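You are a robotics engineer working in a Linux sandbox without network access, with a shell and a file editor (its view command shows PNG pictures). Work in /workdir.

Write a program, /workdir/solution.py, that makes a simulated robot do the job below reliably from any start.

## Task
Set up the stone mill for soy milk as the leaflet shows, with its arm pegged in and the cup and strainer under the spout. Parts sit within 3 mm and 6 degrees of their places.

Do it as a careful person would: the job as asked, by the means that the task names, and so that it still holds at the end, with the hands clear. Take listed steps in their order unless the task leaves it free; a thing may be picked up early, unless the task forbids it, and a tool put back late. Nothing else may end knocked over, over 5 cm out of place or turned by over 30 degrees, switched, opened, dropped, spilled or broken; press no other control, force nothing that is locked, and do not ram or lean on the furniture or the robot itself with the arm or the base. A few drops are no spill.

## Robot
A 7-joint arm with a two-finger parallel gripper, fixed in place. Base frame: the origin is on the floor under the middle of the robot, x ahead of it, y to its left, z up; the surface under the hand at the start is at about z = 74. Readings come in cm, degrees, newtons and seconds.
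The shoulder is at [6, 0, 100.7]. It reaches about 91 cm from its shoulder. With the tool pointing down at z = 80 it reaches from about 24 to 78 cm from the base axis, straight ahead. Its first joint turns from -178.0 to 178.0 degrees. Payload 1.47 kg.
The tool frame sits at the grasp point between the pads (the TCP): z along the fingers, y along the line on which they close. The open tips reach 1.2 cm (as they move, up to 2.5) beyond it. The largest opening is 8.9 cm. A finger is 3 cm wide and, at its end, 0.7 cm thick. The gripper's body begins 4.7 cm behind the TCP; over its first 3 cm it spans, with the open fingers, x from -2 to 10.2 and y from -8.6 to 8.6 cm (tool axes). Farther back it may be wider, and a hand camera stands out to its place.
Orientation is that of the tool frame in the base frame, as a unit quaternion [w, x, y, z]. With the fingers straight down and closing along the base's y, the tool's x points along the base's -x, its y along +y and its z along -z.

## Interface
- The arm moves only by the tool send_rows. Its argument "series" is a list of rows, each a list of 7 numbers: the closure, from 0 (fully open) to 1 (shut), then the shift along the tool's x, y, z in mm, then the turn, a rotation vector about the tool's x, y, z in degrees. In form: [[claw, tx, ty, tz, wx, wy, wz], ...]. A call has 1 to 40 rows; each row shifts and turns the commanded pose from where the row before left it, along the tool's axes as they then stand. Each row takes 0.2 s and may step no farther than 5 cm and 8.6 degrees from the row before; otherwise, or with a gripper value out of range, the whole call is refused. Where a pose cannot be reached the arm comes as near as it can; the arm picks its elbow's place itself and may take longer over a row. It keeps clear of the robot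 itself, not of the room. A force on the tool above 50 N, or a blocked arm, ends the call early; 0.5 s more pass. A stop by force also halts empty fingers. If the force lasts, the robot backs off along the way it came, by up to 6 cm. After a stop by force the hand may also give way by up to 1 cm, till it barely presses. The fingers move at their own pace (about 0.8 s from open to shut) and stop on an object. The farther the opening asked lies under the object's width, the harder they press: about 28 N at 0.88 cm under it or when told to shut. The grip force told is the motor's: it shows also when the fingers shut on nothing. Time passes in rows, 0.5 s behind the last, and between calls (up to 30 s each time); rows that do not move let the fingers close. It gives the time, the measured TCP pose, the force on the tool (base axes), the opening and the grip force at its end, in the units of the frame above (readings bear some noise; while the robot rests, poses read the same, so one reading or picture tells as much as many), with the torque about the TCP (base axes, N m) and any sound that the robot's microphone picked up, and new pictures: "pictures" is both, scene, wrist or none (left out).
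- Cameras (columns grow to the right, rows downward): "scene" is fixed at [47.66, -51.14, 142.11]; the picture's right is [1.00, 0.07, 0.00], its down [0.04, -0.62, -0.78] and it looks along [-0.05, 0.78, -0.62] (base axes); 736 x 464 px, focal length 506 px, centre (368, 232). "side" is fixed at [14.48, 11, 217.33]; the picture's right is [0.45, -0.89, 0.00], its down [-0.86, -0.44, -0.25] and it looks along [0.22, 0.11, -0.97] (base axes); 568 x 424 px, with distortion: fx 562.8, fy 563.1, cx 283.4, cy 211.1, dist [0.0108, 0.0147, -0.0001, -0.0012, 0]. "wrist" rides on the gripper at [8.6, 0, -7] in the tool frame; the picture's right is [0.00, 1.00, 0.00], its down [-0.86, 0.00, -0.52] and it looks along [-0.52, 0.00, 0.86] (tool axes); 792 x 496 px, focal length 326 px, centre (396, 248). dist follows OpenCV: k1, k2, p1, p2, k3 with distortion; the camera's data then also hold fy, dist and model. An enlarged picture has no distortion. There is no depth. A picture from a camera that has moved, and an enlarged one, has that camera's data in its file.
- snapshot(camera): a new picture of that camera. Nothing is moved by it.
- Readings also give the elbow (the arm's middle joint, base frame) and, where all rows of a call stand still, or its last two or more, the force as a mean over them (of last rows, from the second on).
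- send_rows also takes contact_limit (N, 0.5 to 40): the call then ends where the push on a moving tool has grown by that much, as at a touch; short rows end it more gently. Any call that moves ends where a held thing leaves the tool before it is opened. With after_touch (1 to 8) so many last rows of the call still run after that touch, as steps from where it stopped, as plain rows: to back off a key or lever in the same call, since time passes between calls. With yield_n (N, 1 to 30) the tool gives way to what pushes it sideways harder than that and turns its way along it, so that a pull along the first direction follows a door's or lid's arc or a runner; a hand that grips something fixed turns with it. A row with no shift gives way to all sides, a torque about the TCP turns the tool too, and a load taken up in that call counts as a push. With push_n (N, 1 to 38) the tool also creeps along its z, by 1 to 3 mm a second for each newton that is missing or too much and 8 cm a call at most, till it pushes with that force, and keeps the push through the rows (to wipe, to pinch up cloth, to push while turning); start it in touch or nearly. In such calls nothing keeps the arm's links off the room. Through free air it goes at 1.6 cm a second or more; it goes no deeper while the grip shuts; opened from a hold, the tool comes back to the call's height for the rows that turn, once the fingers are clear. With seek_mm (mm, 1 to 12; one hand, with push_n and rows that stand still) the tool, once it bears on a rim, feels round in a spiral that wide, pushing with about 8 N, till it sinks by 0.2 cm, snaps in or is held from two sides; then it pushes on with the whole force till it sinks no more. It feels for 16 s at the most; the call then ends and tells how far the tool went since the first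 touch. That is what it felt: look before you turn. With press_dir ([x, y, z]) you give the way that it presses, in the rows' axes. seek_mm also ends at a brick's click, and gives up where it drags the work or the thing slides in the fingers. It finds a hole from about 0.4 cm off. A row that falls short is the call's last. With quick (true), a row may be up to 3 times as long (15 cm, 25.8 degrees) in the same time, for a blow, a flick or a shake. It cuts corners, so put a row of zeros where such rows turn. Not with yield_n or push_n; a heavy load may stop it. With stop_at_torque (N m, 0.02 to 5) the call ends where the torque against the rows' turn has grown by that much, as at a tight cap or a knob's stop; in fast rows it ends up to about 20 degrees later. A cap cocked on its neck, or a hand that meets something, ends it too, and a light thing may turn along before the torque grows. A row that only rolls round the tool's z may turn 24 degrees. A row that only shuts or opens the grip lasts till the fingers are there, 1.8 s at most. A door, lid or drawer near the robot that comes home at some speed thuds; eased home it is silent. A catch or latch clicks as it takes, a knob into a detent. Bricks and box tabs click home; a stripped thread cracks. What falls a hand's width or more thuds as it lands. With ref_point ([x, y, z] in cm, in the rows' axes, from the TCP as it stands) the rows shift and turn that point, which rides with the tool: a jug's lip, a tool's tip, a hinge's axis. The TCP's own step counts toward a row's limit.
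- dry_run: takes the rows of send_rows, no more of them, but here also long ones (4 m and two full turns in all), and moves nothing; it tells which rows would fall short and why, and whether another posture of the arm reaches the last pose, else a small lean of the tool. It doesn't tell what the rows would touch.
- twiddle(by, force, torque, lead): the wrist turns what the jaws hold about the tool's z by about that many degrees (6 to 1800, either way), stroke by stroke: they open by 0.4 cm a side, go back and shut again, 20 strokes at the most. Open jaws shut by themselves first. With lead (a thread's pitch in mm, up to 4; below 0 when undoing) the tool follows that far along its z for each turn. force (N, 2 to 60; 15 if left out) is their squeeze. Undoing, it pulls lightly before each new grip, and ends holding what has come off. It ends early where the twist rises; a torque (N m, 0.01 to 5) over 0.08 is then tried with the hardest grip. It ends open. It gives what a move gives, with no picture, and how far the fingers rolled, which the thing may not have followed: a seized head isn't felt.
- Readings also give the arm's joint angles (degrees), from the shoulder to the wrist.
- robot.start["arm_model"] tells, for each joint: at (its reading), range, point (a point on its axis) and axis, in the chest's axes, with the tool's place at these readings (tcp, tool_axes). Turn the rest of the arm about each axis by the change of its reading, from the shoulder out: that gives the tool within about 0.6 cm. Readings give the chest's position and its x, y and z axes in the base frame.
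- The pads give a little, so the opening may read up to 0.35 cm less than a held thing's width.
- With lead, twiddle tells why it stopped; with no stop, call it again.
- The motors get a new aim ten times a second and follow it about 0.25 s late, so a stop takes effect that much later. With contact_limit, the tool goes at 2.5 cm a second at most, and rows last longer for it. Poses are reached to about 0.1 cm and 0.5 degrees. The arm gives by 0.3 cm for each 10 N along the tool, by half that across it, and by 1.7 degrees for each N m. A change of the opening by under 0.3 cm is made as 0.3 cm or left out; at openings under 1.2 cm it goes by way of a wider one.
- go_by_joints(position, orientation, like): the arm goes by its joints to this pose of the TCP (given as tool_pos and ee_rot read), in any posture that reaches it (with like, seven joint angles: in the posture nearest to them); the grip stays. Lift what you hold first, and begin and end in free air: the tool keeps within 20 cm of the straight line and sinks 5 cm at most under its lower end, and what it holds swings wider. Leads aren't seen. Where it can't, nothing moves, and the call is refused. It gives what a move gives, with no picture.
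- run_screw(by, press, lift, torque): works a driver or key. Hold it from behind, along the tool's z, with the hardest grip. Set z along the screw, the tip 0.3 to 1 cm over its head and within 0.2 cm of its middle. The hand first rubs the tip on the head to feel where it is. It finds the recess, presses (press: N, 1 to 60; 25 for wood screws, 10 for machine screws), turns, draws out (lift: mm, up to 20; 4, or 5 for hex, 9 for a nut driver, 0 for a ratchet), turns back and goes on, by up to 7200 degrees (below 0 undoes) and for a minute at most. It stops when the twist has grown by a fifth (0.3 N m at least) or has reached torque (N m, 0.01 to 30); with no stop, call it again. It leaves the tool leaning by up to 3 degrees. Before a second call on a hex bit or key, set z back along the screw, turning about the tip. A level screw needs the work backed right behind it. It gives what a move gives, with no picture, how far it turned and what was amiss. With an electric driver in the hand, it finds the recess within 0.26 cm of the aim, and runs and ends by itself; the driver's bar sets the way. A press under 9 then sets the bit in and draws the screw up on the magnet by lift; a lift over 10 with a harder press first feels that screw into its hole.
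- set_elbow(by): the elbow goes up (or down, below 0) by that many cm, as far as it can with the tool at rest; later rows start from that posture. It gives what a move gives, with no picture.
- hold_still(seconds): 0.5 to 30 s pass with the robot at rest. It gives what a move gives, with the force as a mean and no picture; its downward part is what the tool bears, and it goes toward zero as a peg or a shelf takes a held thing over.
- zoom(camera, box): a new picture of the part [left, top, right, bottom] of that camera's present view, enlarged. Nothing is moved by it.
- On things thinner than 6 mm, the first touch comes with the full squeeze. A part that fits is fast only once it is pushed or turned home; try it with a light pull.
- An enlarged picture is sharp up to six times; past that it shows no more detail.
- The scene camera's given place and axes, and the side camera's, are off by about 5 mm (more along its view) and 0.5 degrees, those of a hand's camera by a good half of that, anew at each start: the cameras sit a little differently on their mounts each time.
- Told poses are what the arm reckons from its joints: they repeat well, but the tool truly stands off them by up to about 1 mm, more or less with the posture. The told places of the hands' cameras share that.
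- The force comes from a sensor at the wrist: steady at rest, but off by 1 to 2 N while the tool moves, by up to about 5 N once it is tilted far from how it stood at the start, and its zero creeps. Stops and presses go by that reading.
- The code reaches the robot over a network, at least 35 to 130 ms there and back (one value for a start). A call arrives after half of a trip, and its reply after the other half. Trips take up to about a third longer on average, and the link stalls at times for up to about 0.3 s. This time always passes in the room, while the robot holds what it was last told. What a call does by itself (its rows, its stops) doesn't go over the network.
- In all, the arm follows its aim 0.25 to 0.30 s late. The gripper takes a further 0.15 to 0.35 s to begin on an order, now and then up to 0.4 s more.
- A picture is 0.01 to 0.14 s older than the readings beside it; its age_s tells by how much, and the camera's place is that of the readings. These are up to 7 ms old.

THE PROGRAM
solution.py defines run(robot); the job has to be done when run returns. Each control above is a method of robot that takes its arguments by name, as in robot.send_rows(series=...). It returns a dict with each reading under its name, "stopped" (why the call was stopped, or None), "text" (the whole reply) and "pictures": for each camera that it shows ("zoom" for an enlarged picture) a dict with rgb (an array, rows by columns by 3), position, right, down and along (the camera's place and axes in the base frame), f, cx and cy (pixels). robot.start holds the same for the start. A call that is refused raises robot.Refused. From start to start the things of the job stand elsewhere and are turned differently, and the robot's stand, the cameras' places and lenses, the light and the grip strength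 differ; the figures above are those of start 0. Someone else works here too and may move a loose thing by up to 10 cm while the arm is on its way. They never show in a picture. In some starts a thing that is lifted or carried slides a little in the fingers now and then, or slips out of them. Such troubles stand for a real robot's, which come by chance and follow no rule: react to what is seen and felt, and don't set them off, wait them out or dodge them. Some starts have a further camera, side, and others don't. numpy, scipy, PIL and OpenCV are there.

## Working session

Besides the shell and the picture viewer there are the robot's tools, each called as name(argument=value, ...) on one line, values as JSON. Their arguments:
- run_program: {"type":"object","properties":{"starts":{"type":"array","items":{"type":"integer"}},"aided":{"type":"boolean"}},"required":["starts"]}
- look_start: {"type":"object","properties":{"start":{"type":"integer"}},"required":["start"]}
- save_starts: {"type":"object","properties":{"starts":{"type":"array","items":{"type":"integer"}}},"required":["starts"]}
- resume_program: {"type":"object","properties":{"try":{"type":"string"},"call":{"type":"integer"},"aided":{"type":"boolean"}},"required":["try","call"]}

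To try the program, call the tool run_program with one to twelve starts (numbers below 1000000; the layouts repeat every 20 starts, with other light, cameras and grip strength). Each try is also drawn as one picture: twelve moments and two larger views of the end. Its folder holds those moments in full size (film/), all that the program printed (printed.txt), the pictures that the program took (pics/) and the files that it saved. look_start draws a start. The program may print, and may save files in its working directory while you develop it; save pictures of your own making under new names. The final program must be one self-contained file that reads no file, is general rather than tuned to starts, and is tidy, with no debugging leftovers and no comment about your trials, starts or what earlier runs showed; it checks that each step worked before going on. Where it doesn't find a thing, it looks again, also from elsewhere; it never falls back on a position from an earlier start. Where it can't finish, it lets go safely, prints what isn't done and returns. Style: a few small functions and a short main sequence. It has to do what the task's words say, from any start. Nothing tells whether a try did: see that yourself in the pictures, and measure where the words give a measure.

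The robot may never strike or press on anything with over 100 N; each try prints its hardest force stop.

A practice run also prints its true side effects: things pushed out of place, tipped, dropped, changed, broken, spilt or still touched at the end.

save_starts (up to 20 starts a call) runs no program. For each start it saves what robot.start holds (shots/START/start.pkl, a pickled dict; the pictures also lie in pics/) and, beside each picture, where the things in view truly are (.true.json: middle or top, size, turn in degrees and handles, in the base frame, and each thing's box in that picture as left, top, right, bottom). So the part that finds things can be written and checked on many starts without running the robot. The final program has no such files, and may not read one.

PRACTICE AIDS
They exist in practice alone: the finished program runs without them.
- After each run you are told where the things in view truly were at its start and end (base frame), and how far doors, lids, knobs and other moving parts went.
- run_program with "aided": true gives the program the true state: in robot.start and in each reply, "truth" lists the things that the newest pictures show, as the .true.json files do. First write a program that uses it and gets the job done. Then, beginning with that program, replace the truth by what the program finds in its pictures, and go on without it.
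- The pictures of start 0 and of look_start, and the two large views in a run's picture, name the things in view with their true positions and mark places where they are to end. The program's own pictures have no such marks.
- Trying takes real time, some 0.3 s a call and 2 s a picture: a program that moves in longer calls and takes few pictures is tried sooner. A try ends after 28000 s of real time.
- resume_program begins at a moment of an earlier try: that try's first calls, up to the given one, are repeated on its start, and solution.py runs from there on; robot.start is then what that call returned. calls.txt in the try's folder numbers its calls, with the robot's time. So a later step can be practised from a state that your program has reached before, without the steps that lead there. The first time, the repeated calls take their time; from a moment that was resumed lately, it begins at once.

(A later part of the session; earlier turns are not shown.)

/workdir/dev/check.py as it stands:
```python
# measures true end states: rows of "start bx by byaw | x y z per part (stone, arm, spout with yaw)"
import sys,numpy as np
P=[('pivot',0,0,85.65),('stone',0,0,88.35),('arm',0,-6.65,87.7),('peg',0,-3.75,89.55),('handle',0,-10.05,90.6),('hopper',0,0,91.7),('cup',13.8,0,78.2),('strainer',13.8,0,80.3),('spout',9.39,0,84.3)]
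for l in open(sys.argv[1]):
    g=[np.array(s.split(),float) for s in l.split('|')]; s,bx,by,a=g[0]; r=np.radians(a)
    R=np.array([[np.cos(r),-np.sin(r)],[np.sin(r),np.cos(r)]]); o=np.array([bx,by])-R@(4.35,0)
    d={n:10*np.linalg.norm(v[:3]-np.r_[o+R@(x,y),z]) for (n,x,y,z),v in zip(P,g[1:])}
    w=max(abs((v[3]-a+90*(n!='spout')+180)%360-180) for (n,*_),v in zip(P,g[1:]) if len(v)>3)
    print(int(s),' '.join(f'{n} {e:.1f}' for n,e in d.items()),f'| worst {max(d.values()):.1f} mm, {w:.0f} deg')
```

```bash
cd /workdir; sleep 120; tail -n +19 /tmp/restB.txt; tail -n +51 /tmp/restC.txt; cat > /tmp/r033.txt <<'E'
3001 44.0 -13.3 -153|47.8 -11.3 85.6|47.8 -11.4 88.3 117|44.8 -5.5 87.7 117|46.2 -8.1 89.5|43.2 -2.5 90.6|47.9 -11.4 91.7|35.7 -17.7 78.2|35.7 -17.7 80.3|39.5 -15.6 84.3 -153
3003 40.3 -1.1 -162|44.5 0.3 85.6|44.5 0.2 88.3 108|42.4 6.5 87.7 108|43.3 3.7 89.5|41.3 9.7 90.6|44.5 0.1 91.7|31.4 -4.0 78.2|31.5 -3.9 80.3|35.5 -2.6 84.3 -163
3006 42.8 38.9 -148|46.5 41.2 85.6|46.4 41.3 88.3 122|42.8 47.1 87.7 122|44.4 44.5 89.5|40.9 50.1 90.6|46.4 41.3 91.7|34.9 33.9 78.2|34.8 33.9 80.3|38.6 36.2 84.3 -147
3008 44.9 -3.1 -175|49.2 -2.6 85.6|49.2 -2.6 88.3 95|48.6 4.0 87.7 95|48.9 1.0 89.5|48.2 7.4 90.6|49.1 -2.5 91.7|35.6 -3.9 78.2|35.5 -3.9 80.3|39.8 -3.6 84.3 -175
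3009 53.0 37.9 27|49.2 36.0 85.6|49.1 36.0 88.3 -63|52.1 30.1 87.7 -63|50.8 32.6 89.5|53.7 27.1 90.6|49.2 36.0 91.7|61.4 42.2 78.2|61.3 42.3 80.3|57.5 40.2 84.3 28
3010 49.6 48.3 28|45.7 46.2 85.6|45.8 46.2 88.3 -62|48.8 40.3 87.7 -62|47.5 43.0 89.5|50.5 37.4 90.6|45.7 46.2 91.7|57.8 52.7 78.2|57.8 52.7 80.3|54.1 50.7 84.3 28
3012 34.7 35.9 -79|33.9 40.2 85.6|34.0 40.2 88.3 -168|27.5 38.9 87.7 -169|30.3 39.4 89.5|24.0 38.3 90.6|33.9 40.2 91.7|36.5 26.5 78.2|36.6 26.5 80.3|35.7 30.9 84.3 -78
3013 44.5 44.5 25|40.6 42.7 85.6|40.6 42.8 88.3 -65|43.4 36.7 87.7 -66|42.2 39.3 89.5|44.8 33.5 90.6|40.5 42.8 91.7|53.0 48.4 78.2|53.1 48.4 80.3|49.0 46.6 84.3 25
3016 52.9 37.8 -54|50.3 41.3 85.6|50.2 41.3 88.3 -144|44.8 37.4 87.7 -144|47.2 39.1 89.5|42.0 35.3 90.6|50.3 41.3 91.7|58.5 30.1 78.2|58.5 30.2 80.3|55.8 33.8 84.3 -54
3018 44.8 36.3 -153|48.7 38.3 85.6|48.8 38.3 88.3 117|45.7 44.2 87.7 118|47.1 41.6 89.5|44.2 47.2 90.6|48.8 38.3 91.7|36.5 32.1 78.2|36.4 32.1 80.3|40.4 34.0 84.3 -153
E
python3 dev/check.py /tmp/r033.txt
```

```text
    32 ok 72s 2 ['PARKED spout', 'PARKED spout']
    37 ok 70s 2 ['PARKED spout', 'PARKED spout']
spout 0.06 [-0.08 -1.00 0.00] tilt 90
    24 ok 40s 1 ['PARKED spout']
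    30 ok 67s 2 ['PARKED spout', 'PARKED spout']
    32 ok 117s 3 ['PARKED spout', 'PARKED spout', 'PARKED spout']
stone 0.05 [0.06 -0.04 1.00] tilt 176
    24 FAILED 22s 7 ['drag True', 'drag True', 'drag True', 'drag True', 'drag True']
    30 FAILED 23s 7 ['drag True', 'drag True', 'drag True', 'drag True', 'drag True']
    32 FAILED 22s 7 ['drag True', 'drag True', 'drag True', 'drag True', 'drag True']
    37 FAILED 23s 7 ['drag True', 'drag True', 'drag True', 'drag True', 'drag True']
stone 0.05 [-0.09 0.14 0.99] tilt 170
    24 FAILED 19s 7 ['drag True', 'drag True', 'drag True', 'drag True', 'drag True']
    30 FAILED 17s 7 ['drag True', 'drag True', 'drag True', 'drag True', 'drag True']
    32 FAILED 18s 7 ['drag True', 'drag True', 'drag True', 'drag True', 'drag True']
    37 FAILED 19s 7 ['drag True', 'drag True', 'drag True', 'drag True', 'drag True']
stone 0.04 [-0.09 0.02 -1.00] tilt 6
    24 ok 9s 0 []
    30 ok 10s 0 []
    32 ok 9s 0 []
    37 ok 10s 0 []
3001 pivot 0.9 stone 1.2 arm 1.2 peg 1.3 handle 1.7 hopper 0.8 cup 1.6 strainer 1.6 spout 0.2 | worst 1.7 mm, 0 deg
3003 pivot 1.0 stone 0.9 arm 0.7 peg 1.2 handle 1.1 hopper 1.6 cup 0.9 strainer 2.2 spout 0.6 | worst 2.2 mm, 1 deg
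3006 pivot 0.5 stone 1.4 arm 3.0 peg 1.6 handle 4.6 hopper 1.3 cup 1.1 strainer 0.2 spout 0.8 | worst 4.6 mm, 1 deg
3008 pivot 1.4 stone 1.4 arm 1.1 peg 0.5 handle 1.9 hopper 2.6 cup 1.2 strainer 0.3 spout 1.0 | worst 2.6 mm, 0 deg
3009 pivot 1.2 stone 0.9 arm 1.1 peg 0.6 handle 1.3 hopper 1.1 cup 0.2 strainer 1.6 spout 0.2 | worst 1.6 mm, 1 deg
3010 pivot 1.0 stone 0.9 arm 1.2 peg 0.8 handle 0.3 hopper 0.8 cup 1.5 strainer 1.5 spout 0.6 | worst 1.5 mm, 0 deg
3012 pivot 0.7 stone 1.4 arm 1.6 peg 1.3 handle 0.5 hopper 0.4 cup 1.2 strainer 1.6 spout 0.7 | worst 1.6 mm, 1 deg
3013 pivot 0.8 stone 1.5 arm 0.7 peg 0.8 handle 0.5 hopper 1.5 cup 1.1 strainer 1.0 spout 0.7 | worst 1.5 mm, 1 deg
3016 pivot 0.7 stone 1.5 arm 1.6 peg 1.2 handle 2.4 hopper 0.5 cup 0.7 strainer 0.6 spout 1.0 | worst 2.4 mm, 0 deg
3018 pivot 0.6 stone 1.4 arm 0.4 peg 1.4 handle 0.9 hopper 1.3 cup 1.5 strainer 0.9 spout 0.9 | worst 1.5 mm, 1 deg
```

```bash
cd /workdir; pkill -f dev/rest.py; sed -n '/===== arm/,/===== cup/p' runs/033_start3006/log.txt | grep -v -E "plan |draw_out" | cut -c1-175; echo ...; tail -32 runs/033_start3006/log.txt | cut -c1-175
```

```text
  626 c128 ===== arm
  641 c135 seen arm True col 0.85 edge 0.76 [8.69 64.55 75.69] tilt 0.8 yaw -155.2 | truth[8.6 64.5 75.7] 0 -155.0
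  646 c135 take_hold arm
  652 c136  grip 4.2 -> 4.14 0.0 F [0.2 -0.4 1.7]
  662 c142  seen arm True col 0.77 edge 0.83 [8.75 64.54 75.73] tilt 0.6 yaw -155.3 | truth[8.6 64.5 75.7] 0 -155.0
  664 c143  glide True miss [0.1 -0.6 -0.3] [0.0 0.1 0.4] F [0.4 0.2 0.3]
  666 c144  glide True miss [0.2 0.1 -0.6] [-0.1 -0.3 -0.2] F [0.3 0.4 0.4]
  667 c145  glide True miss [-0.3 0.0 0.0] [0.0 0.2 -0.2] F [0.3 0.4 0.3]
  670 c146  grip 0 -> 2.59 27.9 F [0.0 0.2 0.3]
  670 c146 insert arm
  674 c147  glide True miss [-0.0 -0.1 0.3] [0.1 0.0 0.0] F [0.3 0.4 0.0]
  693 c149  swing off: from [84 42 7 84 -7 54 -111] asked [63 38 -3 70 -7 77 -59] got [72 39 -16 71 1 76 -64] HELD
  698 c152  seen arm True col 0.85 edge 0.91 [40.60 50.76 87.98] tilt 9.4 yaw 122.6 | truth[40.6 50.7 87.9] 10 123.0
  698 c152  held moved [0.1 -0.5 0.4] [-0.1 0.7 -0.2] w 2.59
  702 c154  seen stone True col 0.14 edge 0.76 [46.48 41.32 88.35] tilt 1.1 yaw 122.2 | truth[46.4 41.3 88.3] 0 122.0
  703 c154  seat moved [-0.4 0.7 0.3]mm[0.0 0.0 0.0]
  706 c155  glide True miss [0.2 -0.1 0.9] [0.4 -0.0 -0.2] F [0.8 0.3 0.4]
  709 c157  seen arm True col 0.86 edge 0.91 [41.04 49.97 87.70] tilt 9.7 yaw 122.0 | truth[41.0 49.9 87.6] 10 122.0
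  709 c157  held moved [-0.1 0.0 0.1] [-0.0 0.0 0.0] w 2.59
  709 c157  slide_in
  713 c158   glide True miss [0.2 0.0 -0.2] [-0.0 -0.1 -0.1] F [0.3 -0.1 0.4]
  719 c159   ! send_rows contact_limit | wrist_force: [0.5, 0.6, 0.2] | stopped in row 13: the force on the tool changed by as much as was asked; t |
  721 c160   glide False miss [-1.9 1.5 -0.7] [-0.0 -0.1 -0.1] F [0.8 0.2 0.3]
  728 c161   ! send_rows contact_limit | wrist_force: [0.7, 0.7, 1.7] | stopped in row 11: the force on the tool changed by as much as was asked; t |
  731 c162   glide False miss [0.5 0.5 1.4] [-0.2 -0.1 -0.1] F [0.7 0.4 0.8]
  738 c163   glide True miss [-1.0 -0.6 0.4] [-0.0 -0.1 0.2] F [0.6 0.0 1.8]
  746 c164   glide True miss [0.5 0.2 -0.2] [-0.1 -0.0 -0.0] F [0.4 0.3 0.5]
  757 c165   glide True miss [0.7 -0.3 -0.3] [0.2 -0.1 -0.0] F [-0.2 0.3 0.3]
  764 c166   glide True miss [0.2 0.7 -0.0] [0.2 0.1 -0.0] F [-0.3 0.9 -0.6]
  764 c166  square_up
  766 c167   glide True miss [-0.2 -0.0 -0.1] [-0.3 0.0 0.1] F [-0.1 0.6 -0.6]
  768 c168  grip 4.2 -> 4.25 0.0 F [0.2 0.3 0.2]
  785 c177 seen arm True col 0.87 edge 0.73 [43.06 46.94 87.82] tilt 0.6 yaw 121.9 | truth[42.9 46.9 87.7] 1 122.0
  785 c177 seen stone True col 0.79 edge 0.66 [46.54 41.27 88.33] tilt 1.0 yaw 120.9 | truth[46.4 41.3 88.3] 0 122.0
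  786 c177 seat moved [-0.7 -0.2 -0.2]mm[0.0 -0.0 0.4]
  786 c177 seated arm True [0.03 0.82] swivel -0.23 [0.01 0.02 0.00]
  786 c177 ===== peg
  805 c184 find peg 1.54 [23.6 51.2 76.2]
  805 c184 seen peg True col 0.84 edge 0.59 [23.61 51.21 76.24] tilt 0.3 yaw -0.0 | truth[23.5 51.2 76.2] 0 -158.0
  807 c184 take_hold peg
  813 c185  grip 2.8 -> 2.85 0.1 F [0.8 -0.5 1.1]
  818 c189  seen peg True col 0.93 edge 0.81 [23.59 51.31 76.23] tilt 0.5 yaw -165.0 | truth[23.5 51.2 76.2] 0 -158.0
  820 c190  glide True miss [0.5 0.1 -0.1] [0.0 0.3 -0.1] F [0.3 0.5 0.6]
  822 c191  glide True miss [-0.1 -0.2 -0.4] [-0.0 -0.3 -0.1] F [0.4 0.6 0.4]
  823 c192  glide True miss [0.1 0.1 0.1] [0.0 0.2 -0.1] F [0.8 0.8 0.3]
  824 c193  grip 0 -> 1.26 27.6 F [0.4 0.4 0.3]
  824 c193 insert peg
  827 c194  glide True miss [-0.1 0.6 0.1] [0.1 0.0 -0.0] F [0.6 0.2 0.2]
  841 c198  swing off: from [64 21 -4 97 2 63 81] asked [48 24 2 84 -1 72 109] got [59 24 -12 84 5 72 105] HELD
  846 c201  seen peg True col 0.92 edge 0.85 [44.64 44.53 93.06] tilt 0.2 yaw 121.4 | truth[44.5 44.4 93.1] 0 128.0
  846 c201  held moved [0.4 -0.5 0.3] [-0.1 0.2 -0.0] w 1.26
  849 c203  seen stone True col 0.91 edge 0.71 [46.62 41.35 88.31] tilt 1.0 yaw 121.3 | truth[46.4 41.3 88.3] 0 122.0
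  849 c203  seat moved [0.3 -0.6 -0.2]mm[-0.0 -0.0 0.8]
  851 c204  glide True miss [-0.2 0.2 0.0] [-0.1 -0.2 -0.3] F [0.3 0.8 0.5]
  854 c206  seen peg True col 0.92 edge 0.88 [44.65 44.52 92.36] tilt 0.7 yaw 121.9 | truth[44.5 44.4 92.4] 1 128.0
  854 c206  held moved [0.1 -0.0 0.0] [0.1 0.4 -0.0] w 1.26
  856 c207  glide True miss [-0.1 0.5 -0.3] [-0.2 -0.1 -0.1] F [0.6 0.7 0.2]
  858 c208  glide True miss [-0.0 0.0 0.3] [0.3 0.3 0.3] F [0.3 0.5 -0.1]
  866 c209  glide True miss [0.1 0.4 1.9] [-0.4 -0.0 -0.1] F [-0.4 -0.2 3.4]
  869 c210  grip 2.8 -> 2.81 0.0 F [0.6 0.3 0.7]
  872 c212 glide True miss [-0.3 -0.1 0.4] [0.0 -0.2 -0.0] F [0.8 0.2 0.4]
  882 c220 seen peg True col 0.92 edge 0.62 [44.59 44.48 89.55] tilt 0.7 yaw 122.0 | truth[44.5 44.4 89.5] 0 128.0
  882 c220 seen stone True col 0.66 edge 0.57 [46.53 41.29 88.35] tilt 1.0 yaw 122.8 | truth[46.4 41.3 88.3] 0 122.0
  883 c220 seat moved [-0.0 1.1 0.4]mm[0.0 0.0 0.0]
  883 c220 seated peg True [0.11 0.74]  [-0.01 -0.10 -0.05]
  883 c220 ===== handle
  893 c227 seen handle True col 0.90 edge 0.78 [-2.49 64.55 75.05] tilt 91.0 yaw -139.0 | truth[-2.7 64.5 75.1] 90 -139.0
  894 c227 take_hold handle
  896 c228  grip 3.8 -> 3.81 0.1 F [-0.3 0.7 -0.8]
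  901 c233  seen handle True col 0.88 edge 0.79 [-2.47 64.61 75.09] tilt 90.9 yaw 131.0 | truth[-2.7 64.5 75.1] 90 -139.0
  903 c234  glide True miss [-0.1 -0.0 -0.3] [-0.2 -0.0 -0.3] F [0.9 0.3 0.4]
  904 c235  glide True miss [-0.1 -0.5 0.1] [-0.1 0.1 0.2] F [0.8 0.4 0.8]
  905 c236  glide True miss [0.1 0.5 0.4] [0.3 -0.1 -0.3] F [0.3 0.6 0.7]
  906 c237  grip 0 -> 2.11 27.9 F [0.4 0.5 0.6]
  906 c237 insert handle
  908 c238  glide True miss [0.2 -0.2 0.4] [0.0 0.0 0.0] F [0.6 0.4 0.1]
  926 c243  swing off: from [90 32 -8 103 -74 77 10] asked [80 28 -2 116 -102 81 -35] got [92 29 -16 116 -99 76 -34] HELD
  929 c246  seen handle True col 0.43 edge 0.75 [41.13 49.89 93.37] tilt 0.0 yaw -176.9 | truth[41.0 50.0 93.5] 1 109.0
  929 c246  held moved [0.9 -0.9 0.8] [0.0 0.5 0.7] w 2.11
  932 c248  seen arm True col 0.92 edge 0.37 [43.38 47.15 87.76] tilt 0.6 yaw 118.9 | truth[42.9 46.9 87.7] 1 122.0
  932 c248  seat moved [-0.1 -8.2 -0.6]mm[-0.0 -0.0 -4.5]
  934 c249  glide True miss [0.6 -0.4 -0.1] [0.0 0.4 0.2] F [0.4 -1.4 2.3]
  936 c251  seen handle True col 0.39 edge 0.81 [41.73 50.16 92.72] tilt 0.7 yaw 179.0 | truth[41.7 50.3 92.9] 2 105.0
  936 c251  held moved [-0.1 -0.0 -0.2] [0.0 -0.3 -0.2] w 2.11
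  936 c251  probe_in
  937 c252   glide True miss [-0.0 0.2 -0.2] [-0.3 -0.4 -0.5] F [0.4 -1.0 2.0]
  938 c253   glide True miss [-0.0 0.2 0.4] [0.4 0.1 0.2] F [0.5 -1.3 2.3]
  942 c254   ! send_rows contact_limit | wrist_force: [0.4, -1.6, 3.6] | stopped in row 18: the force on the tool changed by as much as was asked; t |
  943 c255   glide False miss [-0.2 -0.3 6.7] [0.2 0.1 0.2] F [0.1 -1.5 3.1]
  945 c256   glide True miss [0.2 0.3 -0.7] [-0.4 -0.2 -0.3] F [0.8 -1.5 1.6]
  946 c257   glide True miss [0.3 0.1 0.2] [0.2 0.1 0.4] F [0.4 -1.4 1.7]
  950 c258   ! send_rows contact_limit | wrist_force: [0.8, -1.3, 3.7] | stopped in row 18: the force on the tool changed by as much as was asked; t |
  951 c259   glide False miss [0.6 0.1 6.8] [0.2 0.1 0.4] F [0.5 -1.3 3.1]
  953 c260   glide True miss [-0.2 -0.9 -0.8] [-0.2 0.3 -0.3] F [0.8 -1.5 1.8]
  954 c261   glide True miss [0.1 0.3 0.4] [0.2 -0.4 -0.2] F [0.3 -1.7 2.1]
  958 c262   ! send_rows contact_limit | wrist_force: [0.0, -1.5, 3.6] | stopped in row 18: the force on the tool changed by as much as was asked; t |
  960 c263   glide False miss [-0.7 0.4 6.7] [-0.2 0.1 -0.3] F [0.8 -1.5 3.0]
  962 c264   glide True miss [0.5 0.4 -0.4] [0.1 -0.5 0.2] F [0.9 -1.5 2.3]
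  963 c265   glide True miss [0.3 -0.9 -0.6] [0.2 0.1 0.3] F [0.8 -1.4 2.1]
  966 c266   ! send_rows contact_limit | wrist_force: [0.4, -1.5, 3.9] | stopped in row 17: the force on the tool changed by as much as was asked; t |
  968 c267   glide False miss [0.6 -0.5 6.5] [-0.2 0.1 -0.3] F [0.5 -1.6 3.8]
  969 c268   glide True miss [-0.1 -0.1 0.5] [0.2 0.1 -0.2] F [0.7 -1.7 1.7]
  971 c269   glide True miss [0.1 -0.2 -1.1] [0.2 0.1 0.3] F [0.4 -1.5 2.0]
  974 c270   ! send_rows contact_limit | wrist_force: [0.4, -1.5, 4.1] | stopped in row 16: the force on the tool changed by as much as was asked; t |
  976 c271   glide False miss [0.1 0.3 6.5] [-0.4 -0.3 0.4] F [0.6 -1.6 3.6]
  978 c272   glide True miss [-0.6 -0.5 -0.8] [0.1 -0.0 -0.1] F [0.5 -1.3 2.2]
  979 c273   glide True miss [0.6 0.3 0.3] [0.2 -0.0 -0.2] F [0.6 -1.4 2.0]
  983 c274   ! send_rows contact_limit | wrist_force: [0.5, -1.7, 4.0] | stopped in row 18: the force on the tool changed by as much as was asked; t |
  985 c275   glide False miss [0.7 0.5 6.5] [0.2 -0.0 -0.2] F [0.4 -1.7 3.4]
  987 c276   glide True miss [-0.9 -0.1 -1.0] [-0.4 0.1 -0.1] F [0.6 -1.5 2.3]
  988 c277   glide True miss [0.1 -0.5 -0.2] [0.1 0.1 0.4] F [0.4 -1.2 2.3]
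  992 c278   ! send_rows contact_limit | wrist_force: [0.7, -0.8, 3.8] | stopped in row 19: the force on the tool changed by as much as was asked; t |
  993 c279   glide False miss [0.4 -0.2 6.7] [0.2 -0.0 -0.2] F [0.5 -1.3 3.7]
  995 c280   glide True miss [-0.6 -0.1 -0.8] [0.1 0.1 -0.1] F [0.6 -1.3 2.1]
  996 c281   glide True miss [0.5 -0.4 1.0] [0.1 0.1 0.4] F [-0.2 -1.6 2.4]
 1001 c282   ! send_rows contact_limit | wrist_force: [0.1, -1.1, 3.7] | stopped in row 19: the force on the tool changed by as much as was asked; t |
 1003 c283   glide False miss [0.3 -0.2 6.7] [0.1 -0.0 0.4] F [0.0 -1.1 3.2]
 1005 c284  glide True miss [0.8 -0.4 -1.0] [0.1 -0.0 -0.1] F [0.3 -1.2 1.8]
 1007 c286  seen handle True col 0.26 edge 0.81 [41.76 50.16 93.39] tilt 0.7 yaw 178.8 | truth[41.7 50.2 93.6] 1 105.0
 1007 c286  held moved [-0.1 -0.0 -0.0] [-0.0 -0.1 -0.3] w 2.11
 1010 c288  seen arm True col 0.79 edge 0.39 [43.28 47.08 87.72] tilt 0.6 yaw 119.9 | truth[42.9 46.9 87.7] 1 122.0
 1010 c288  seat moved [-0.2 1.8 -0.4]mm[0.0 0.0 1.1]
 1012 c289  glide True miss [-0.7 0.4 -0.3] [-0.1 0.1 -0.1] F [0.5 -1.6 1.7]
 1014 c291  seen handle True col 0.37 edge 0.84 [41.55 50.08 92.69] tilt 0.9 yaw 179.7 | truth[41.5 50.2 92.8] 1 106.0
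 1014 c291  held moved [-0.0 -0.1 0.1] [-0.0 0.0 -0.1] w 2.11
 1014 c291  probe_in
 1016 c292   glide True miss [-0.2 0.3 -0.2] [-0.3 -0.0 -0.0] F [0.3 -1.5 2.0]
 1016 c293   glide True miss [-0.3 0.4 1.0] [0.2 -0.1 -0.2] F [0.5 -1.5 2.1]
 1021 c294   ! send_rows contact_limit | wrist_force: [0.6, -1.6, 3.7] | stopped in row 16: the force on the tool changed by as much as was asked; t |
 1024 c295   glide False miss [-0.2 -0.0 7.3] [0.2 -0.1 0.5] F [0.1 -1.5 3.3]
 1026 c296   glide True miss [0.3 -1.0 -0.3] [0.1 -0.1 -0.1] F [0.5 -1.4 1.8]
 1027 c297   glide True miss [-0.6 0.2 0.2] [-0.4 0.1 -0.1] F [0.3 -1.3 1.8]
 1031 c298   ! send_rows contact_limit | wrist_force: [0.3, -1.2, 3.7] | stopped in row 15: the force on the tool changed by as much as was asked; t |
 1033 c299   glide False miss [-0.0 0.4 7.2] [-0.4 -0.0 -0.1] F [0.3 -1.2 3.4]
 1035 c300   glide True miss [0.5 0.5 0.2] [0.1 -0.1 -0.1] F [0.3 -1.4 1.9]
 1036 c301   glide True miss [-0.3 -0.4 -0.4] [0.0 -0.1 -0.0] F [0.1 -1.5 1.8]
 1040 c302   ! send_rows contact_limit | wrist_force: [0.3, -1.5, 3.5] | stopped in row 13: the force on the tool changed by as much as was asked; t |
 1041 c303   glide False miss [-0.4 -0.4 7.3] [0.1 -0.1 -0.1] F [0.1 -1.4 3.0]
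 1044 c304   glide True miss [-0.2 0.4 -0.1] [0.2 0.4 0.4] F [0.5 -1.3 1.4]
 1045 c305   glide True miss [0.2 0.2 0.1] [0.0 -0.1 -0.0] F [0.6 -1.2 1.8]
 1049 c306   ! send_rows contact_limit | wrist_force: [0.5, -1.4, 3.7] | stopped in row 14: the force on the tool changed by as much as was asked; t |
 1050 c307   glide False miss [0.1 -0.2 7.2] [0.0 -0.1 -0.0] F [0.7 -1.7 3.5]
 1052 c308   glide True miss [-0.8 0.2 -0.3] [-0.3 -0.1 -0.0] F [0.6 -1.0 1.5]
 1054 c309   glide True miss [0.7 -0.5 -0.5] [0.1 -0.1 -0.1] F [0.3 -1.4 1.6]
 1058 c310   ! send_rows contact_limit | wrist_force: [0.7, -1.5, 3.5] | stopped in row 16: the force on the tool changed by as much as was asked; t |
 1060 c311   glide False miss [0.6 -0.6 7.2] [0.1 -0.2 -0.1] F [0.4 -1.5 3.1]
 1062 c312   glide True miss [0.3 0.9 -0.3] [0.1 -0.1 -0.1] F [0.1 -1.3 1.7]
 1063 c313   glide True miss [-0.2 -0.6 0.5] [-0.4 -0.1 0.4] F [0.3 -1.4 1.8]
 1067 c314   ! send_rows contact_limit | wrist_force: [0.5, -1.1, 3.4] | stopped in row 14: the force on the tool changed by as much as was asked; t |
 1069 c315   glide False miss [-0.1 -0.2 7.4] [-0.2 0.4 0.0] F [0.2 -1.5 2.9]
 1071 c316   glide True miss [0.4 -0.1 -0.3] [0.1 -0.2 -0.1] F [0.8 -1.7 1.8]
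 1071 c317   glide True miss [-0.9 0.4 -0.2] [0.0 -0.1 -0.0] F [0.4 -1.5 1.8]
 1076 c318   ! send_rows contact_limit | wrist_force: [0.5, -1.5, 3.5] | stopped in row 15: the force on the tool changed by as much as was asked; t |
 1077 c319   glide False miss [-0.5 0.5 7.2] [0.0 -0.2 -0.0] F [0.6 -1.6 3.3]
 1080 c320   glide True miss [0.0 -0.6 -0.7] [0.0 -0.2 -0.0] F [0.5 -1.2 1.8]
 1081 c321   glide True miss [0.1 -0.1 0.4] [-0.3 0.4 0.4] F [0.7 -1.5 1.8]
 1085 c322   ! send_rows contact_limit | wrist_force: [0.3, -1.5, 3.3] | stopped in row 16: the force on the tool changed by as much as was asked; t |
 1087 c323   glide False miss [0.8 0.4 7.6] [0.3 0.3 -0.1] F [0.3 -1.5 3.2]
 1089 c324  glide True miss [0.1 -0.5 0.0] [-0.4 -0.1 0.0] F [0.5 -1.3 1.8]
 1091 c326  seen handle True col 0.36 edge 0.85 [41.56 50.01 93.36] tilt 1.1 yaw 179.8 | truth[41.5 50.1 93.5] 1 106.0
 1091 c326  held moved [-0.0 -0.1 0.0] [-0.0 -0.0 -0.1] w 2.11
 1094 c328  seen arm True col 0.92 edge 0.58 [43.15 46.85 87.68] tilt 0.7 yaw 121.9 | truth[42.9 46.9 87.7] 1 122.0
 1094 c328  seat moved [-1.3 3.5 -0.5]mm[0.0 0.1 1.9]
 1096 c329  glide True miss [-0.6 0.2 -0.2] [0.1 0.1 -0.0] F [0.0 -1.2 1.5]
 1098 c331  seen handle True col 0.41 edge 0.85 [41.29 49.77 92.62] tilt 0.6 yaw -178.2 | truth[41.2 49.9 92.8] 1 108.0
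 1098 c331  held moved [-0.0 -0.0 0.0] [-0.0 -0.0 -0.1] w 2.11
 1098 c331  probe_in
 1100 c332   glide True miss [0.5 -0.3 -0.4] [0.1 0.0 -0.2] F [0.2 -1.4 2.0]
 1100 c333   glide True miss [-0.5 0.7 0.6] [0.1 0.0 0.4] F [0.7 -1.5 1.8]
 1104 c334   ! send_rows contact_limit | wrist_force: [0.6, -1.3, 3.7] | stopped in row 16: the force on the tool changed by as much as was asked; t |
 1106 c335   glide False miss [-0.2 0.5 7.7] [0.1 -0.1 0.4] F [0.3 -1.2 3.4]
 1108 c336   glide True miss [-0.8 0.2 0.1] [0.1 0.0 -0.2] F [0.3 -1.3 1.6]
 1109 c337   glide True miss [0.6 -0.0 -0.4] [-0.4 -0.0 -0.1] F [0.6 -1.2 1.5]
 1112 c338   ! send_rows contact_limit | wrist_force: [0.5, -1.1, 3.1] | stopped in row 12: the force on the tool changed by as much as was asked; t |
 1113 c339   glide False miss [0.2 -0.4 7.9] [-0.1 -0.2 -0.1] F [0.7 -1.4 3.0]
 1115 c340   glide True miss [0.1 -0.5 -0.4] [-0.1 -0.2 -0.1] F [0.5 -1.3 1.6]
 1116 c341   glide True miss [0.0 -0.0 0.1] [0.0 0.5 0.4] F [0.5 -1.5 1.8]
 1119 c342   ! send_rows contact_limit | wrist_force: [0.2, -1.2, 3.4] | stopped in row 14: the force on the tool changed by as much as was asked; t |
 1120 c343   glide False miss [0.2 0.1 7.9] [0.1 0.3 0.1] F [0.4 -1.0 3.3]
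 1122 c344   glide True miss [-0.5 -0.0 -0.5] [-0.1 -0.2 0.0] F [0.7 -1.7 1.7]
 1123 c345   glide True miss [-0.4 -0.0 0.5] [-0.1 -0.2 0.2] F [0.2 -1.5 1.9]
 1129 c346   glide True miss [0.5 -0.2 0.3] [0.1 0.3 -0.4] F [0.6 -1.7 2.2]
 1133 c347   glide True miss [0.4 0.6 1.2] [-0.0 -0.3 0.1] F [0.2 -1.9 5.5]
 1133 c347  square_up
 1135 c348   glide True miss [0.3 -0.0 0.1] [0.2 0.1 -0.1] F [1.5 -1.0 6.3]
 1137 c349  grip 3.8 -> 3.81 0.1 F [1.0 -1.2 2.1]
 1140 c351 glide True miss [0.1 0.0 0.2] [0.0 0.0 0.0] F [0.5 -1.5 2.2]
 1156 c360 seen handle True col 0.89 edge 0.74 [41.38 50.14 90.55] tilt 1.5 yaw -177.7 | truth[41.2 50.1 90.6] 2 108.0
 1159 c360 seen arm True col 0.90 edge 0.70 [43.11 47.04 87.65] tilt 0.7 yaw 120.3 | truth[43.0 47.0 87.7] 2 120.0
 1160 c360 seat moved [1.8 -2.3 -0.2]mm[-0.0 -0.0 -2.0]
 1160 c360 seated handle False [0.14 0.82] swivel -1.29 [0.12 -0.07 0.04]
 1160 c360 adjust handle
 1161 c360  take_hold handle
 1163 c361   grip 3.8 -> 3.81 0.0 F [-0.2 0.2 -0.4]
 1167 c365   seen handle True col 0.91 edge 0.91 [41.38 50.18 90.54] tilt 1.6 yaw 17.3 | truth[41.2 50.1 90.6] 2 108.0
 1168 c366   glide True miss [-0.2 -0.3 -0.7] [0.3 -0.2 0.2] F [0.4 0.0 0.4]
 1169 c367   glide True miss [-0.6 -0.1 -0.3] [-0.3 -0.2 -0.3] F [1.1 0.3 0.6]
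 1170 c368   glide True miss [0.0 -0.2 1.3] [0.3 0.2 0.2] F [0.8 0.2 0.3]
 1171 c369   grip 0 -> 2.15 27.9 F [1.0 0.0 0.2]
 1171 c369  square_up
 1173 c370   glide True miss [0.6 0.6 -0.2] [0.0 0.0 -0.3] F [0.8 0.8 0.6]
 1175 c371  grip 3.8 -> 3.85 0.0 F [0.5 0.3 0.3]
 1178 c373 glide True miss [0.2 0.8 0.1] [0.0 0.0 0.0] F [0.6 0.2 0.1]
 1190 c381 seen handle True col 0.89 edge 0.64 [41.21 50.05 90.51] tilt 1.5 yaw 121.6 | truth[41.1 50.1 90.6] 2 110.0
 1192 c381 seen arm True col 0.92 edge 0.75 [43.07 47.02 87.63] tilt 0.7 yaw 120.2 | truth[42.9 47.0 87.7] 2 120.0
 1192 c381 seat moved [0.1 -1.9 -0.2]mm[0.0 0.0 -1.3]
 1192 c381 seated handle True [0.14 0.85] swivel -1.07 [0.12 0.08 0.02]
 1192 c381 ===== hopper
 1205 c388 seen hopper True col 0.87 edge 0.77 [54.90 23.69 77.43] tilt 0.4 yaw 0.0 | truth[54.8 23.7 77.4] 0 109.0
 1208 c388 take_hold hopper
 1211 c389  grip 7.4 -> 7.44 0.1 F [0.7 -0.1 0.4]
 1215 c392  seen hopper True col 0.85 edge 0.90 [54.94 23.74 77.45] tilt 0.3 yaw -15.0 | truth[54.8 23.7 77.4] 0 109.0
 1216 c393  glide True miss [-0.0 -0.5 -0.7] [-0.2 -0.0 0.0] F [0.9 0.2 0.2]
 1217 c394  glide True miss [0.3 0.7 0.4] [-0.0 0.5 -0.4] F [1.0 0.2 0.6]
 1218 c395  glide True miss [-0.2 -0.0 -0.2] [0.3 -0.1 0.1] F [0.8 0.0 0.1]
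 1220 c396  grip 0 -> 5.77 27.5 F [0.6 0.0 0.4]
 1220 c396 insert hopper
 1222 c397  glide True miss [0.3 0.0 -0.3] [-0.0 -0.1 -0.0] F [0.6 0.3 -0.1]
 1235 c402  seen hopper True col 0.92 edge 0.84 [46.59 41.30 94.82] tilt 0.5 yaw 0.4 | truth[46.5 41.2 94.8] 0 124.0
 1235 c402  held moved [-0.0 -0.5 0.0] [-0.5 -0.3 0.0] w 5.77
 1238 c404  seen stone True col 0.75 edge 0.71 [46.57 41.36 88.31] tilt 1.0 yaw 120.5 | truth[46.4 41.3 88.3] 0 122.0
 1238 c404  seat moved [0.4 -0.7 -0.3]mm[0.0 -0.0 0.0]
 1240 c405  glide True miss [-0.5 0.2 -0.3] [0.0 0.5 0.5] F [0.7 0.0 0.3]
 1243 c407  seen hopper True col 0.90 edge 0.85 [46.52 41.38 94.06] tilt 0.4 yaw 0.9 | truth[46.4 41.3 94.1] 0 124.0
 1243 c407  held moved [-0.0 0.0 0.0] [0.0 -0.0 0.0] w 5.77
 1244 c408  glide True miss [-0.1 0.2 0.5] [-0.0 -0.2 -0.1] F [0.8 0.4 0.5]
 1246 c409  glide True miss [-0.2 0.1 -0.5] [-0.0 -0.2 -0.1] F [0.3 0.3 0.3]
 1252 c410  ! send_rows contact_limit | wrist_force: [0.8, 0.4, 0.6] | stopped in row 20: the force on the tool changed by as much as was asked; t |
 1254 c411  glide False miss [-0.1 -0.0 2.7] [-0.0 -0.2 -0.1] F [0.8 0.3 0.4]
 1256 c412  grip 7.4 -> 7.36 0.0 F [1.0 0.4 0.2]
 1278 c420 find hopper 1.29 [46.6 41.4 91.6]
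 1278 c420 seen hopper True col 0.92 edge 0.60 [46.55 41.35 91.64] tilt 0.6 yaw 120.5 | truth[46.4 41.3 91.7] 0 124.0
 1278 c420 seen stone True col 0.44 edge 0.54 [46.48 41.31 88.30] tilt 1.0 yaw 120.5 | truth[46.4 41.3 88.3] 0 122.0
 1278 c420 seat moved [0.0 1.0 -0.1]mm[-0.0 0.0 0.0]
 1278 c420 seated hopper True [0.11 0.63]  [-0.01 -0.08 -0.08]
 1278 c420 ===== cup
...
 1706 c611  seat moved [0.3 -0.2 0.0]mm[-0.0 0.0 -0.0]
 1708 c612  glide True miss [0.1 -0.1 -1.0] [-0.2 -0.3 0.2] F [0.5 -0.4 1.1]
 1710 c614  seen spout True col 0.89 edge 0.85 [38.71 36.19 86.41] tilt 0.5 yaw -147.7 | truth[38.7 36.1 86.4] 0 -147.0
 1710 c614  held moved [-0.0 0.0 0.1] [-0.0 0.0 0.0] w 2.59
 1710 c614  probe_in
 1712 c615   glide True miss [0.3 0.1 -0.3] [-0.3 0.1 0.1] F [0.6 0.1 1.4]
 1713 c616   glide True miss [-0.6 0.3 0.3] [0.3 -0.0 -0.4] F [0.5 0.3 1.3]
 1721 c617   glide True miss [-1.1 -0.0 -0.7] [0.2 0.1 0.1] F [0.3 -0.1 0.9]
 1725 c618   glide True miss [0.1 0.2 2.0] [0.3 -0.2 0.2] F [-0.1 0.4 4.3]
 1727 c619  grip 4.2 -> 4.22 0.1 F [0.7 -0.5 1.2]
 1730 c621 swing off: from [33 -2 16 136 -6 32 21] asked [46 -2 5 119 -4 60 53] got [33 -2 18 119 -3 60 53] 
 1742 c628 seen spout True col 0.85 edge 0.73 [38.72 36.22 84.46] tilt 0.4 yaw -147.0 | truth[38.6 36.2 84.3] 0 -147.0
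 1742 c628 seen basin True col 0.61 edge 0.69 [42.94 38.86 79.96] tilt 0.1 yaw -147.9 | truth[42.8 38.9 79.9] 0 -148.0
 1742 c628 seat moved [-0.1 0.2 0.5]mm[-0.0 0.0 -0.1]
 1742 c628 seated spout True [0.10 1.03]  [-0.06 -0.01 0.08]
 1742 c628 survey_mill
 1759 c638  swing off: from [70 5 5 92 -24 91 -144] asked [35 3 2 103 11 89 -148] got [48 3 -11 103 12 89 -149] 
 1761 c639  swing off: from [48 3 -11 103 12 89 -149] asked [-0 0 -1 114 47 88 -152] got [27 0 -29 114 47 88 -152] 
 1765 c641  seen basin True col 0.66 edge 0.49 [42.93 38.89 79.93] tilt 0.1 yaw -147.5 | truth[42.8 38.9 79.9] 0 -148.0
 1767 c641  seen arm True col 0.82 edge 0.58 [42.95 47.12 87.66] tilt 1.7 yaw 121.0 | truth[42.8 47.1 87.7] 2 122.0
 1767 c641  seated arm True [0.25 1.88] swivel -0.63 [0.17 -0.04 -0.18]
 1767 c641  seen peg True col 0.88 edge 0.73 [44.51 44.57 89.54] tilt 1.5 yaw 121.0 | truth[44.4 44.5 89.5] 0 130.0
 1767 c641  seated peg True [0.11 1.51]  [0.09 -0.03 -0.06]
 1767 c641  seen handle True col 0.86 edge 0.59 [41.13 50.15 90.49] tilt 1.9 yaw -134.5 | truth[40.9 50.1 90.6] 2 111.0
 1767 c641  seated handle True [0.07 0.61] swivel -0.63 [0.05 -0.01 0.04]
 1768 c641  seen hopper True col 0.91 edge 0.61 [46.53 41.33 91.68] tilt 0.2 yaw 120.5 | truth[46.4 41.3 91.7] 0 124.0
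 1768 c641  seated hopper True [0.09 0.22]  [0.02 -0.03 -0.08]
 1768 c641  seen strainer True col 0.71 edge 0.67 [34.89 33.96 80.21] tilt 0.2 yaw -147.8 | truth[34.8 33.9 80.3] 0 -49.0
 1768 c641  seated strainer True [0.14 0.21]  [0.08 -0.06 -0.09]
 1769 c641  seen spout True col 0.86 edge 0.72 [38.78 36.27 84.17] tilt 0.2 yaw -147.1 | truth[38.6 36.2 84.3] 0 -147.0
 1769 c641  seated spout True [0.25 0.81]  [-0.13 -0.02 -0.21]
 1769 c641 end 1121.4 cpu 209 MB 260
```

```bash
cd /workdir; ls runs/033_start3006 | grep -E "arm" ; cat dev/lib.py | head -60; grep -n "def edge_support" -A22 src/c_vision.py; grep -n "def borne_out" -A12 src/*.py | cut -d- -f3-; grep -n "def in_sight" -A8 src/*.py | cut -d- -f3-; grep -n "def survey_mill" -A40 src/h_look.py
```

```text
o132_arm.jpg
o135_arm.jpg
o142_arm.jpg
o152_arm.jpg
o157_arm.jpg
o172_arm.jpg
o177_arm.jpg
o248_arm.jpg
o288_arm.jpg
o328_arm.jpg
o356_arm.jpg
o360_arm.jpg
o377_arm.jpg
o381_arm.jpg
o436_arm.jpg
o439_arm.jpg
o444_arm.jpg
o448_arm.jpg
o453_arm.jpg
o456_arm.jpg
o461_arm.jpg
o478_arm.jpg
o483_arm.jpg
o632_arm.jpg
o637_arm.jpg
o641_arm.jpg
state_arm.pkl
v135_arm.pkl
v142_arm.pkl
v152_arm.pkl
v157_arm.pkl
v177_arm.pkl
v248_arm.pkl
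v288_arm.pkl
v328_arm.pkl
v360_arm.pkl
v381_arm.pkl
v444_arm.pkl
v453_arm.pkl
v461_arm.pkl
v483_arm.pkl
v641_arm.pkl
import os,sys,glob,pickle,json,time
os.environ['OMP_NUM_THREADS']='1'; os.environ['OPENBLAS_NUM_THREADS']='1'
from PIL import Image
def load(upto='z'):
    src=''.join(open(f).read() for f in sorted(glob.glob('/workdir/src/*.py')) if os.path.basename(f)[0]<=upto)
    open('/tmp/_src.py','w').write(src)
    return compile(src,'/tmp/_src.py','exec')
def start_of(i): return pickle.load(open(f'/workdir/shots/{i}/start.pkl','rb'))
SHORT={'stone mill basin':'basin','brass pivot':'pivot','top millstone':'stone','mill arm':'arm','locking peg':'peg','mill handle':'handle','bean hopper':'hopper','soy milk cup':'cup','pulp strainer':'strainer','bamboo spout':'spout'}
def truth_of(i):
    T={}
    for f in glob.glob(f'/workdir/shots/{i}/pics/*.true.json'):
        for t in json.load(open(f))['things']:
            n=SHORT.get(t['name'],t['name'])
            if 'green' in n: n='left' if t['centre'][2]>74.8 else 'right'
            if 'leaflet' in n: n='leaflet'
            T[n]=t
    return T
def grid(ims,cols,out,size=None,labels=None):
    import cv2,numpy as np
    ims=[np.ascontiguousarray(cv2.resize(i,size,interpolation=cv2.INTER_AREA) if size else i) for i in ims]
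    if labels:
        for i,l in zip(ims,labels): cv2.putText(i,str(l),(3,14),0,.5,(255,255,0),1,cv2.LINE_AA)
    while len(ims)%cols: ims.append(ims[0]*0)
    Image.fromarray(np.vstack([np.hstack(ims[i:i+cols]) for i in range(0,len(ims),cols)])).save(out)
def survey_of(i): return pickle.load(open(glob.glob(f'/workdir/runs/00[78]_start{i}/survey.pkl')[0],'rb'))
DEV='''
def overlay(view,rgb,bodies,others=(),col=(255,0,255)):
    im=(255*(rgb/255.)**.7).astype(np.uint8).copy()
    for b in bodies:
        for p in view.project(view.visible_edges(b,[o for o in others if o is not b])[:,:3]): cv2.circle(im,(int(p[0]*16),int(p[1]*16)),12,col,-1,cv2.LINE_AA,4)
    return im
def crop(view,im,body,size=160,m=1.25):
    c=view.project(body.centre); r=max(body.shape.radius*m,2)*view.scale(body.centre); k=size/(2*r)
    return cv2.warpAffine(im,np.array([[k,0,size/2-k*c[0]],[0,k,size/2-k*c[1]]]),(size,size),flags=cv2.INTER_AREA if k<1 else cv2.INTER_LINEAR)
def shot(view,rgb,body,others=(),size=160,m=1.25):
    c=view.project(body.centre); r=max(body.shape.radius*m,2)*view.scale(body.centre); k=size/(2*r)
    im=crop(view,(255*(rgb/255.)**.7).astype(np.uint8),body,size,m)
    for p in (view.project(view.visible_edges(body,[o for o in others if o is not body])[:,:3])-c)*k+size/2: cv2.circle(im,(int(p[0]*16),int(p[1]*16)),6,(255,0,255),-1,cv2.LINE_AA,4)
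    return im
def from_truth(name,t):
    sh=SHAPES[name]; c=shift(*t['centre']); Y0=turn(Z,t['yaw']); out=[]
    if name=='basin': return [c@Y0@shift(-4.35,0,-5.9)]
    k=t['tilt']
    if k==0: return [c@Y0@shift(*-sh.centre)]
    for d in range(0,360,15):
        R=turn((np.cos(np.radians(d)),np.sin(np.radians(d)),0),k)
        out.append(c@turn(Z,t['yaw']-np.degrees(np.arctan2(R[1,0],R[0,0])) if k<60 or k>120 else 0)@R@shift(*-sh.centre))
    return out
'''
DEV+='''
def load_v(path):
    d=pickle.load(open(path,'rb')); V=[]
    for pic,w in d['views']:
        pic=dict(pic,rgb=cv2.imdecode(pic['rgb'],1)); v=View(pic,d['mounting'],w,d['white']); v.rgb=pic['rgb']; V.append(v)
    return Body(SHAPES[d['name']],d['pose']),V,[Body(SHAPES[n],T) for n,T in d['others']]
def _f(v,d=2): return '['+' '.join(f'{x:.{d}f}' for x in np.ravel(v))+']'
'''
125:def edge_support(body, views, others, tolerance=0.04, power=0.5):
126-    """How well the views bear out the body's edges, counted up by a power of the share of them that shows."""
127-    support, usual = [0.0], 0.6 * len(views) * len(body.shape.creases)
128-    for view in views:
129-        edges = view.visible_edges(body, others)
130-        if len(edges):
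131-            blur = max(tolerance * view.scale(body.centre), 0.8)
132-            _, offsets, strength = view.profiles(edges, int(2 * blur) + 1)
133-            support += list((strength * bell(offsets, blur)).max(1))
134-    return np.mean(support) * (len(support) / usual) ** power
135-
136-
137-def best_heading(body, views, others):
138-    """The body turned a little about its z, to where its edges are borne out best."""
139-    turned = [Body(body.shape, body.pose @ turn(Z, degrees)) for degrees in np.arange(-7, 7.1, 0.7)]
140-    return max(turned, key=lambda rival: edge_support(rival, views, others, 0.1))
141-
142-
143-def calibrate(basin, views):
144-    """Fits the level basin together with the way that the wrist camera sits on its mount."""
145-    first, mounting = basin, np.eye(4)
146-    doubt = (9, 9, 0.03, 1e-3, 1e-3, 9, 0.4, 0.4, 0.4, 0.01, 0.01, 0.01)
147-    for tolerances in np.geomspace(0.6, 0.08, 9), np.geomspace(0.2, 0.04, 9):
src/h_look.py:121:def borne_out(body, views, others):
    edges = edge_support(body, views, others, power=0)
    return edges > 0.5 or edges > 0.25 and edges + presence(body, views, others) > 0.6


def identified(body, views, others):
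    """A stricter test, for a thing that may be anywhere but inside another."""
    if not borne_out(body, views, others) or any(other.distance(body.centre[None])[0] < -0.3 for other in others):
        return False
    likely = edge_support(body, views, others, power=0) + presence(body, views, others) > 1.05
    return likely or support(body, views, others) > SURE


src/h_look.py:134:def in_sight(body, view, others):
    return len(view.visible_edges(body, others)) > 0.08 * len(body.shape.creases)


def has_bearer(rig, name):
    return SEATS[name].on in rig.mounted | {"basin"}


def levelled(body):
288:def survey_mill(rig):
289-    """Looks over the mill, and unlists the mounted parts that are in sight but don't show in their seats."""
290-    views = views_of(rig, rig.things["basin"].centre, 24, 42, 3)
291-    follow_basin(rig, views)
292-    if "arm" in rig.mounted:
293-        follow_mark(rig, rig.things["arm"], views, rig.others("arm"), 0.3)
294-    for name in [name for name in SEATS if name in rig.mounted and COVERS.get(name) not in rig.mounted]:
295-        others = rig.others(name)
296-        if not has_bearer(rig, name):
297-            rig.mounted.remove(name)
298-        elif any(in_sight(rig.things[name], view, others) for view in views):
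299-            fits = [fit(rig.things[name], views, others, (*coarse, 0.07, 0.05), NEAR)
300-                    for coarse in ((), (0.3, 0.2, 0.1))]
301-            body = max(fits, key=lambda rival: edge_support(rival, views, others))
302-            rig.things[name] = spun_to_holes(body, views, others)[1] if name == "stone" else body
303-            if not (borne_out(rig.things[name], views, others) and is_seated(rig, name)):
304-                rig.mounted.remove(name)
```

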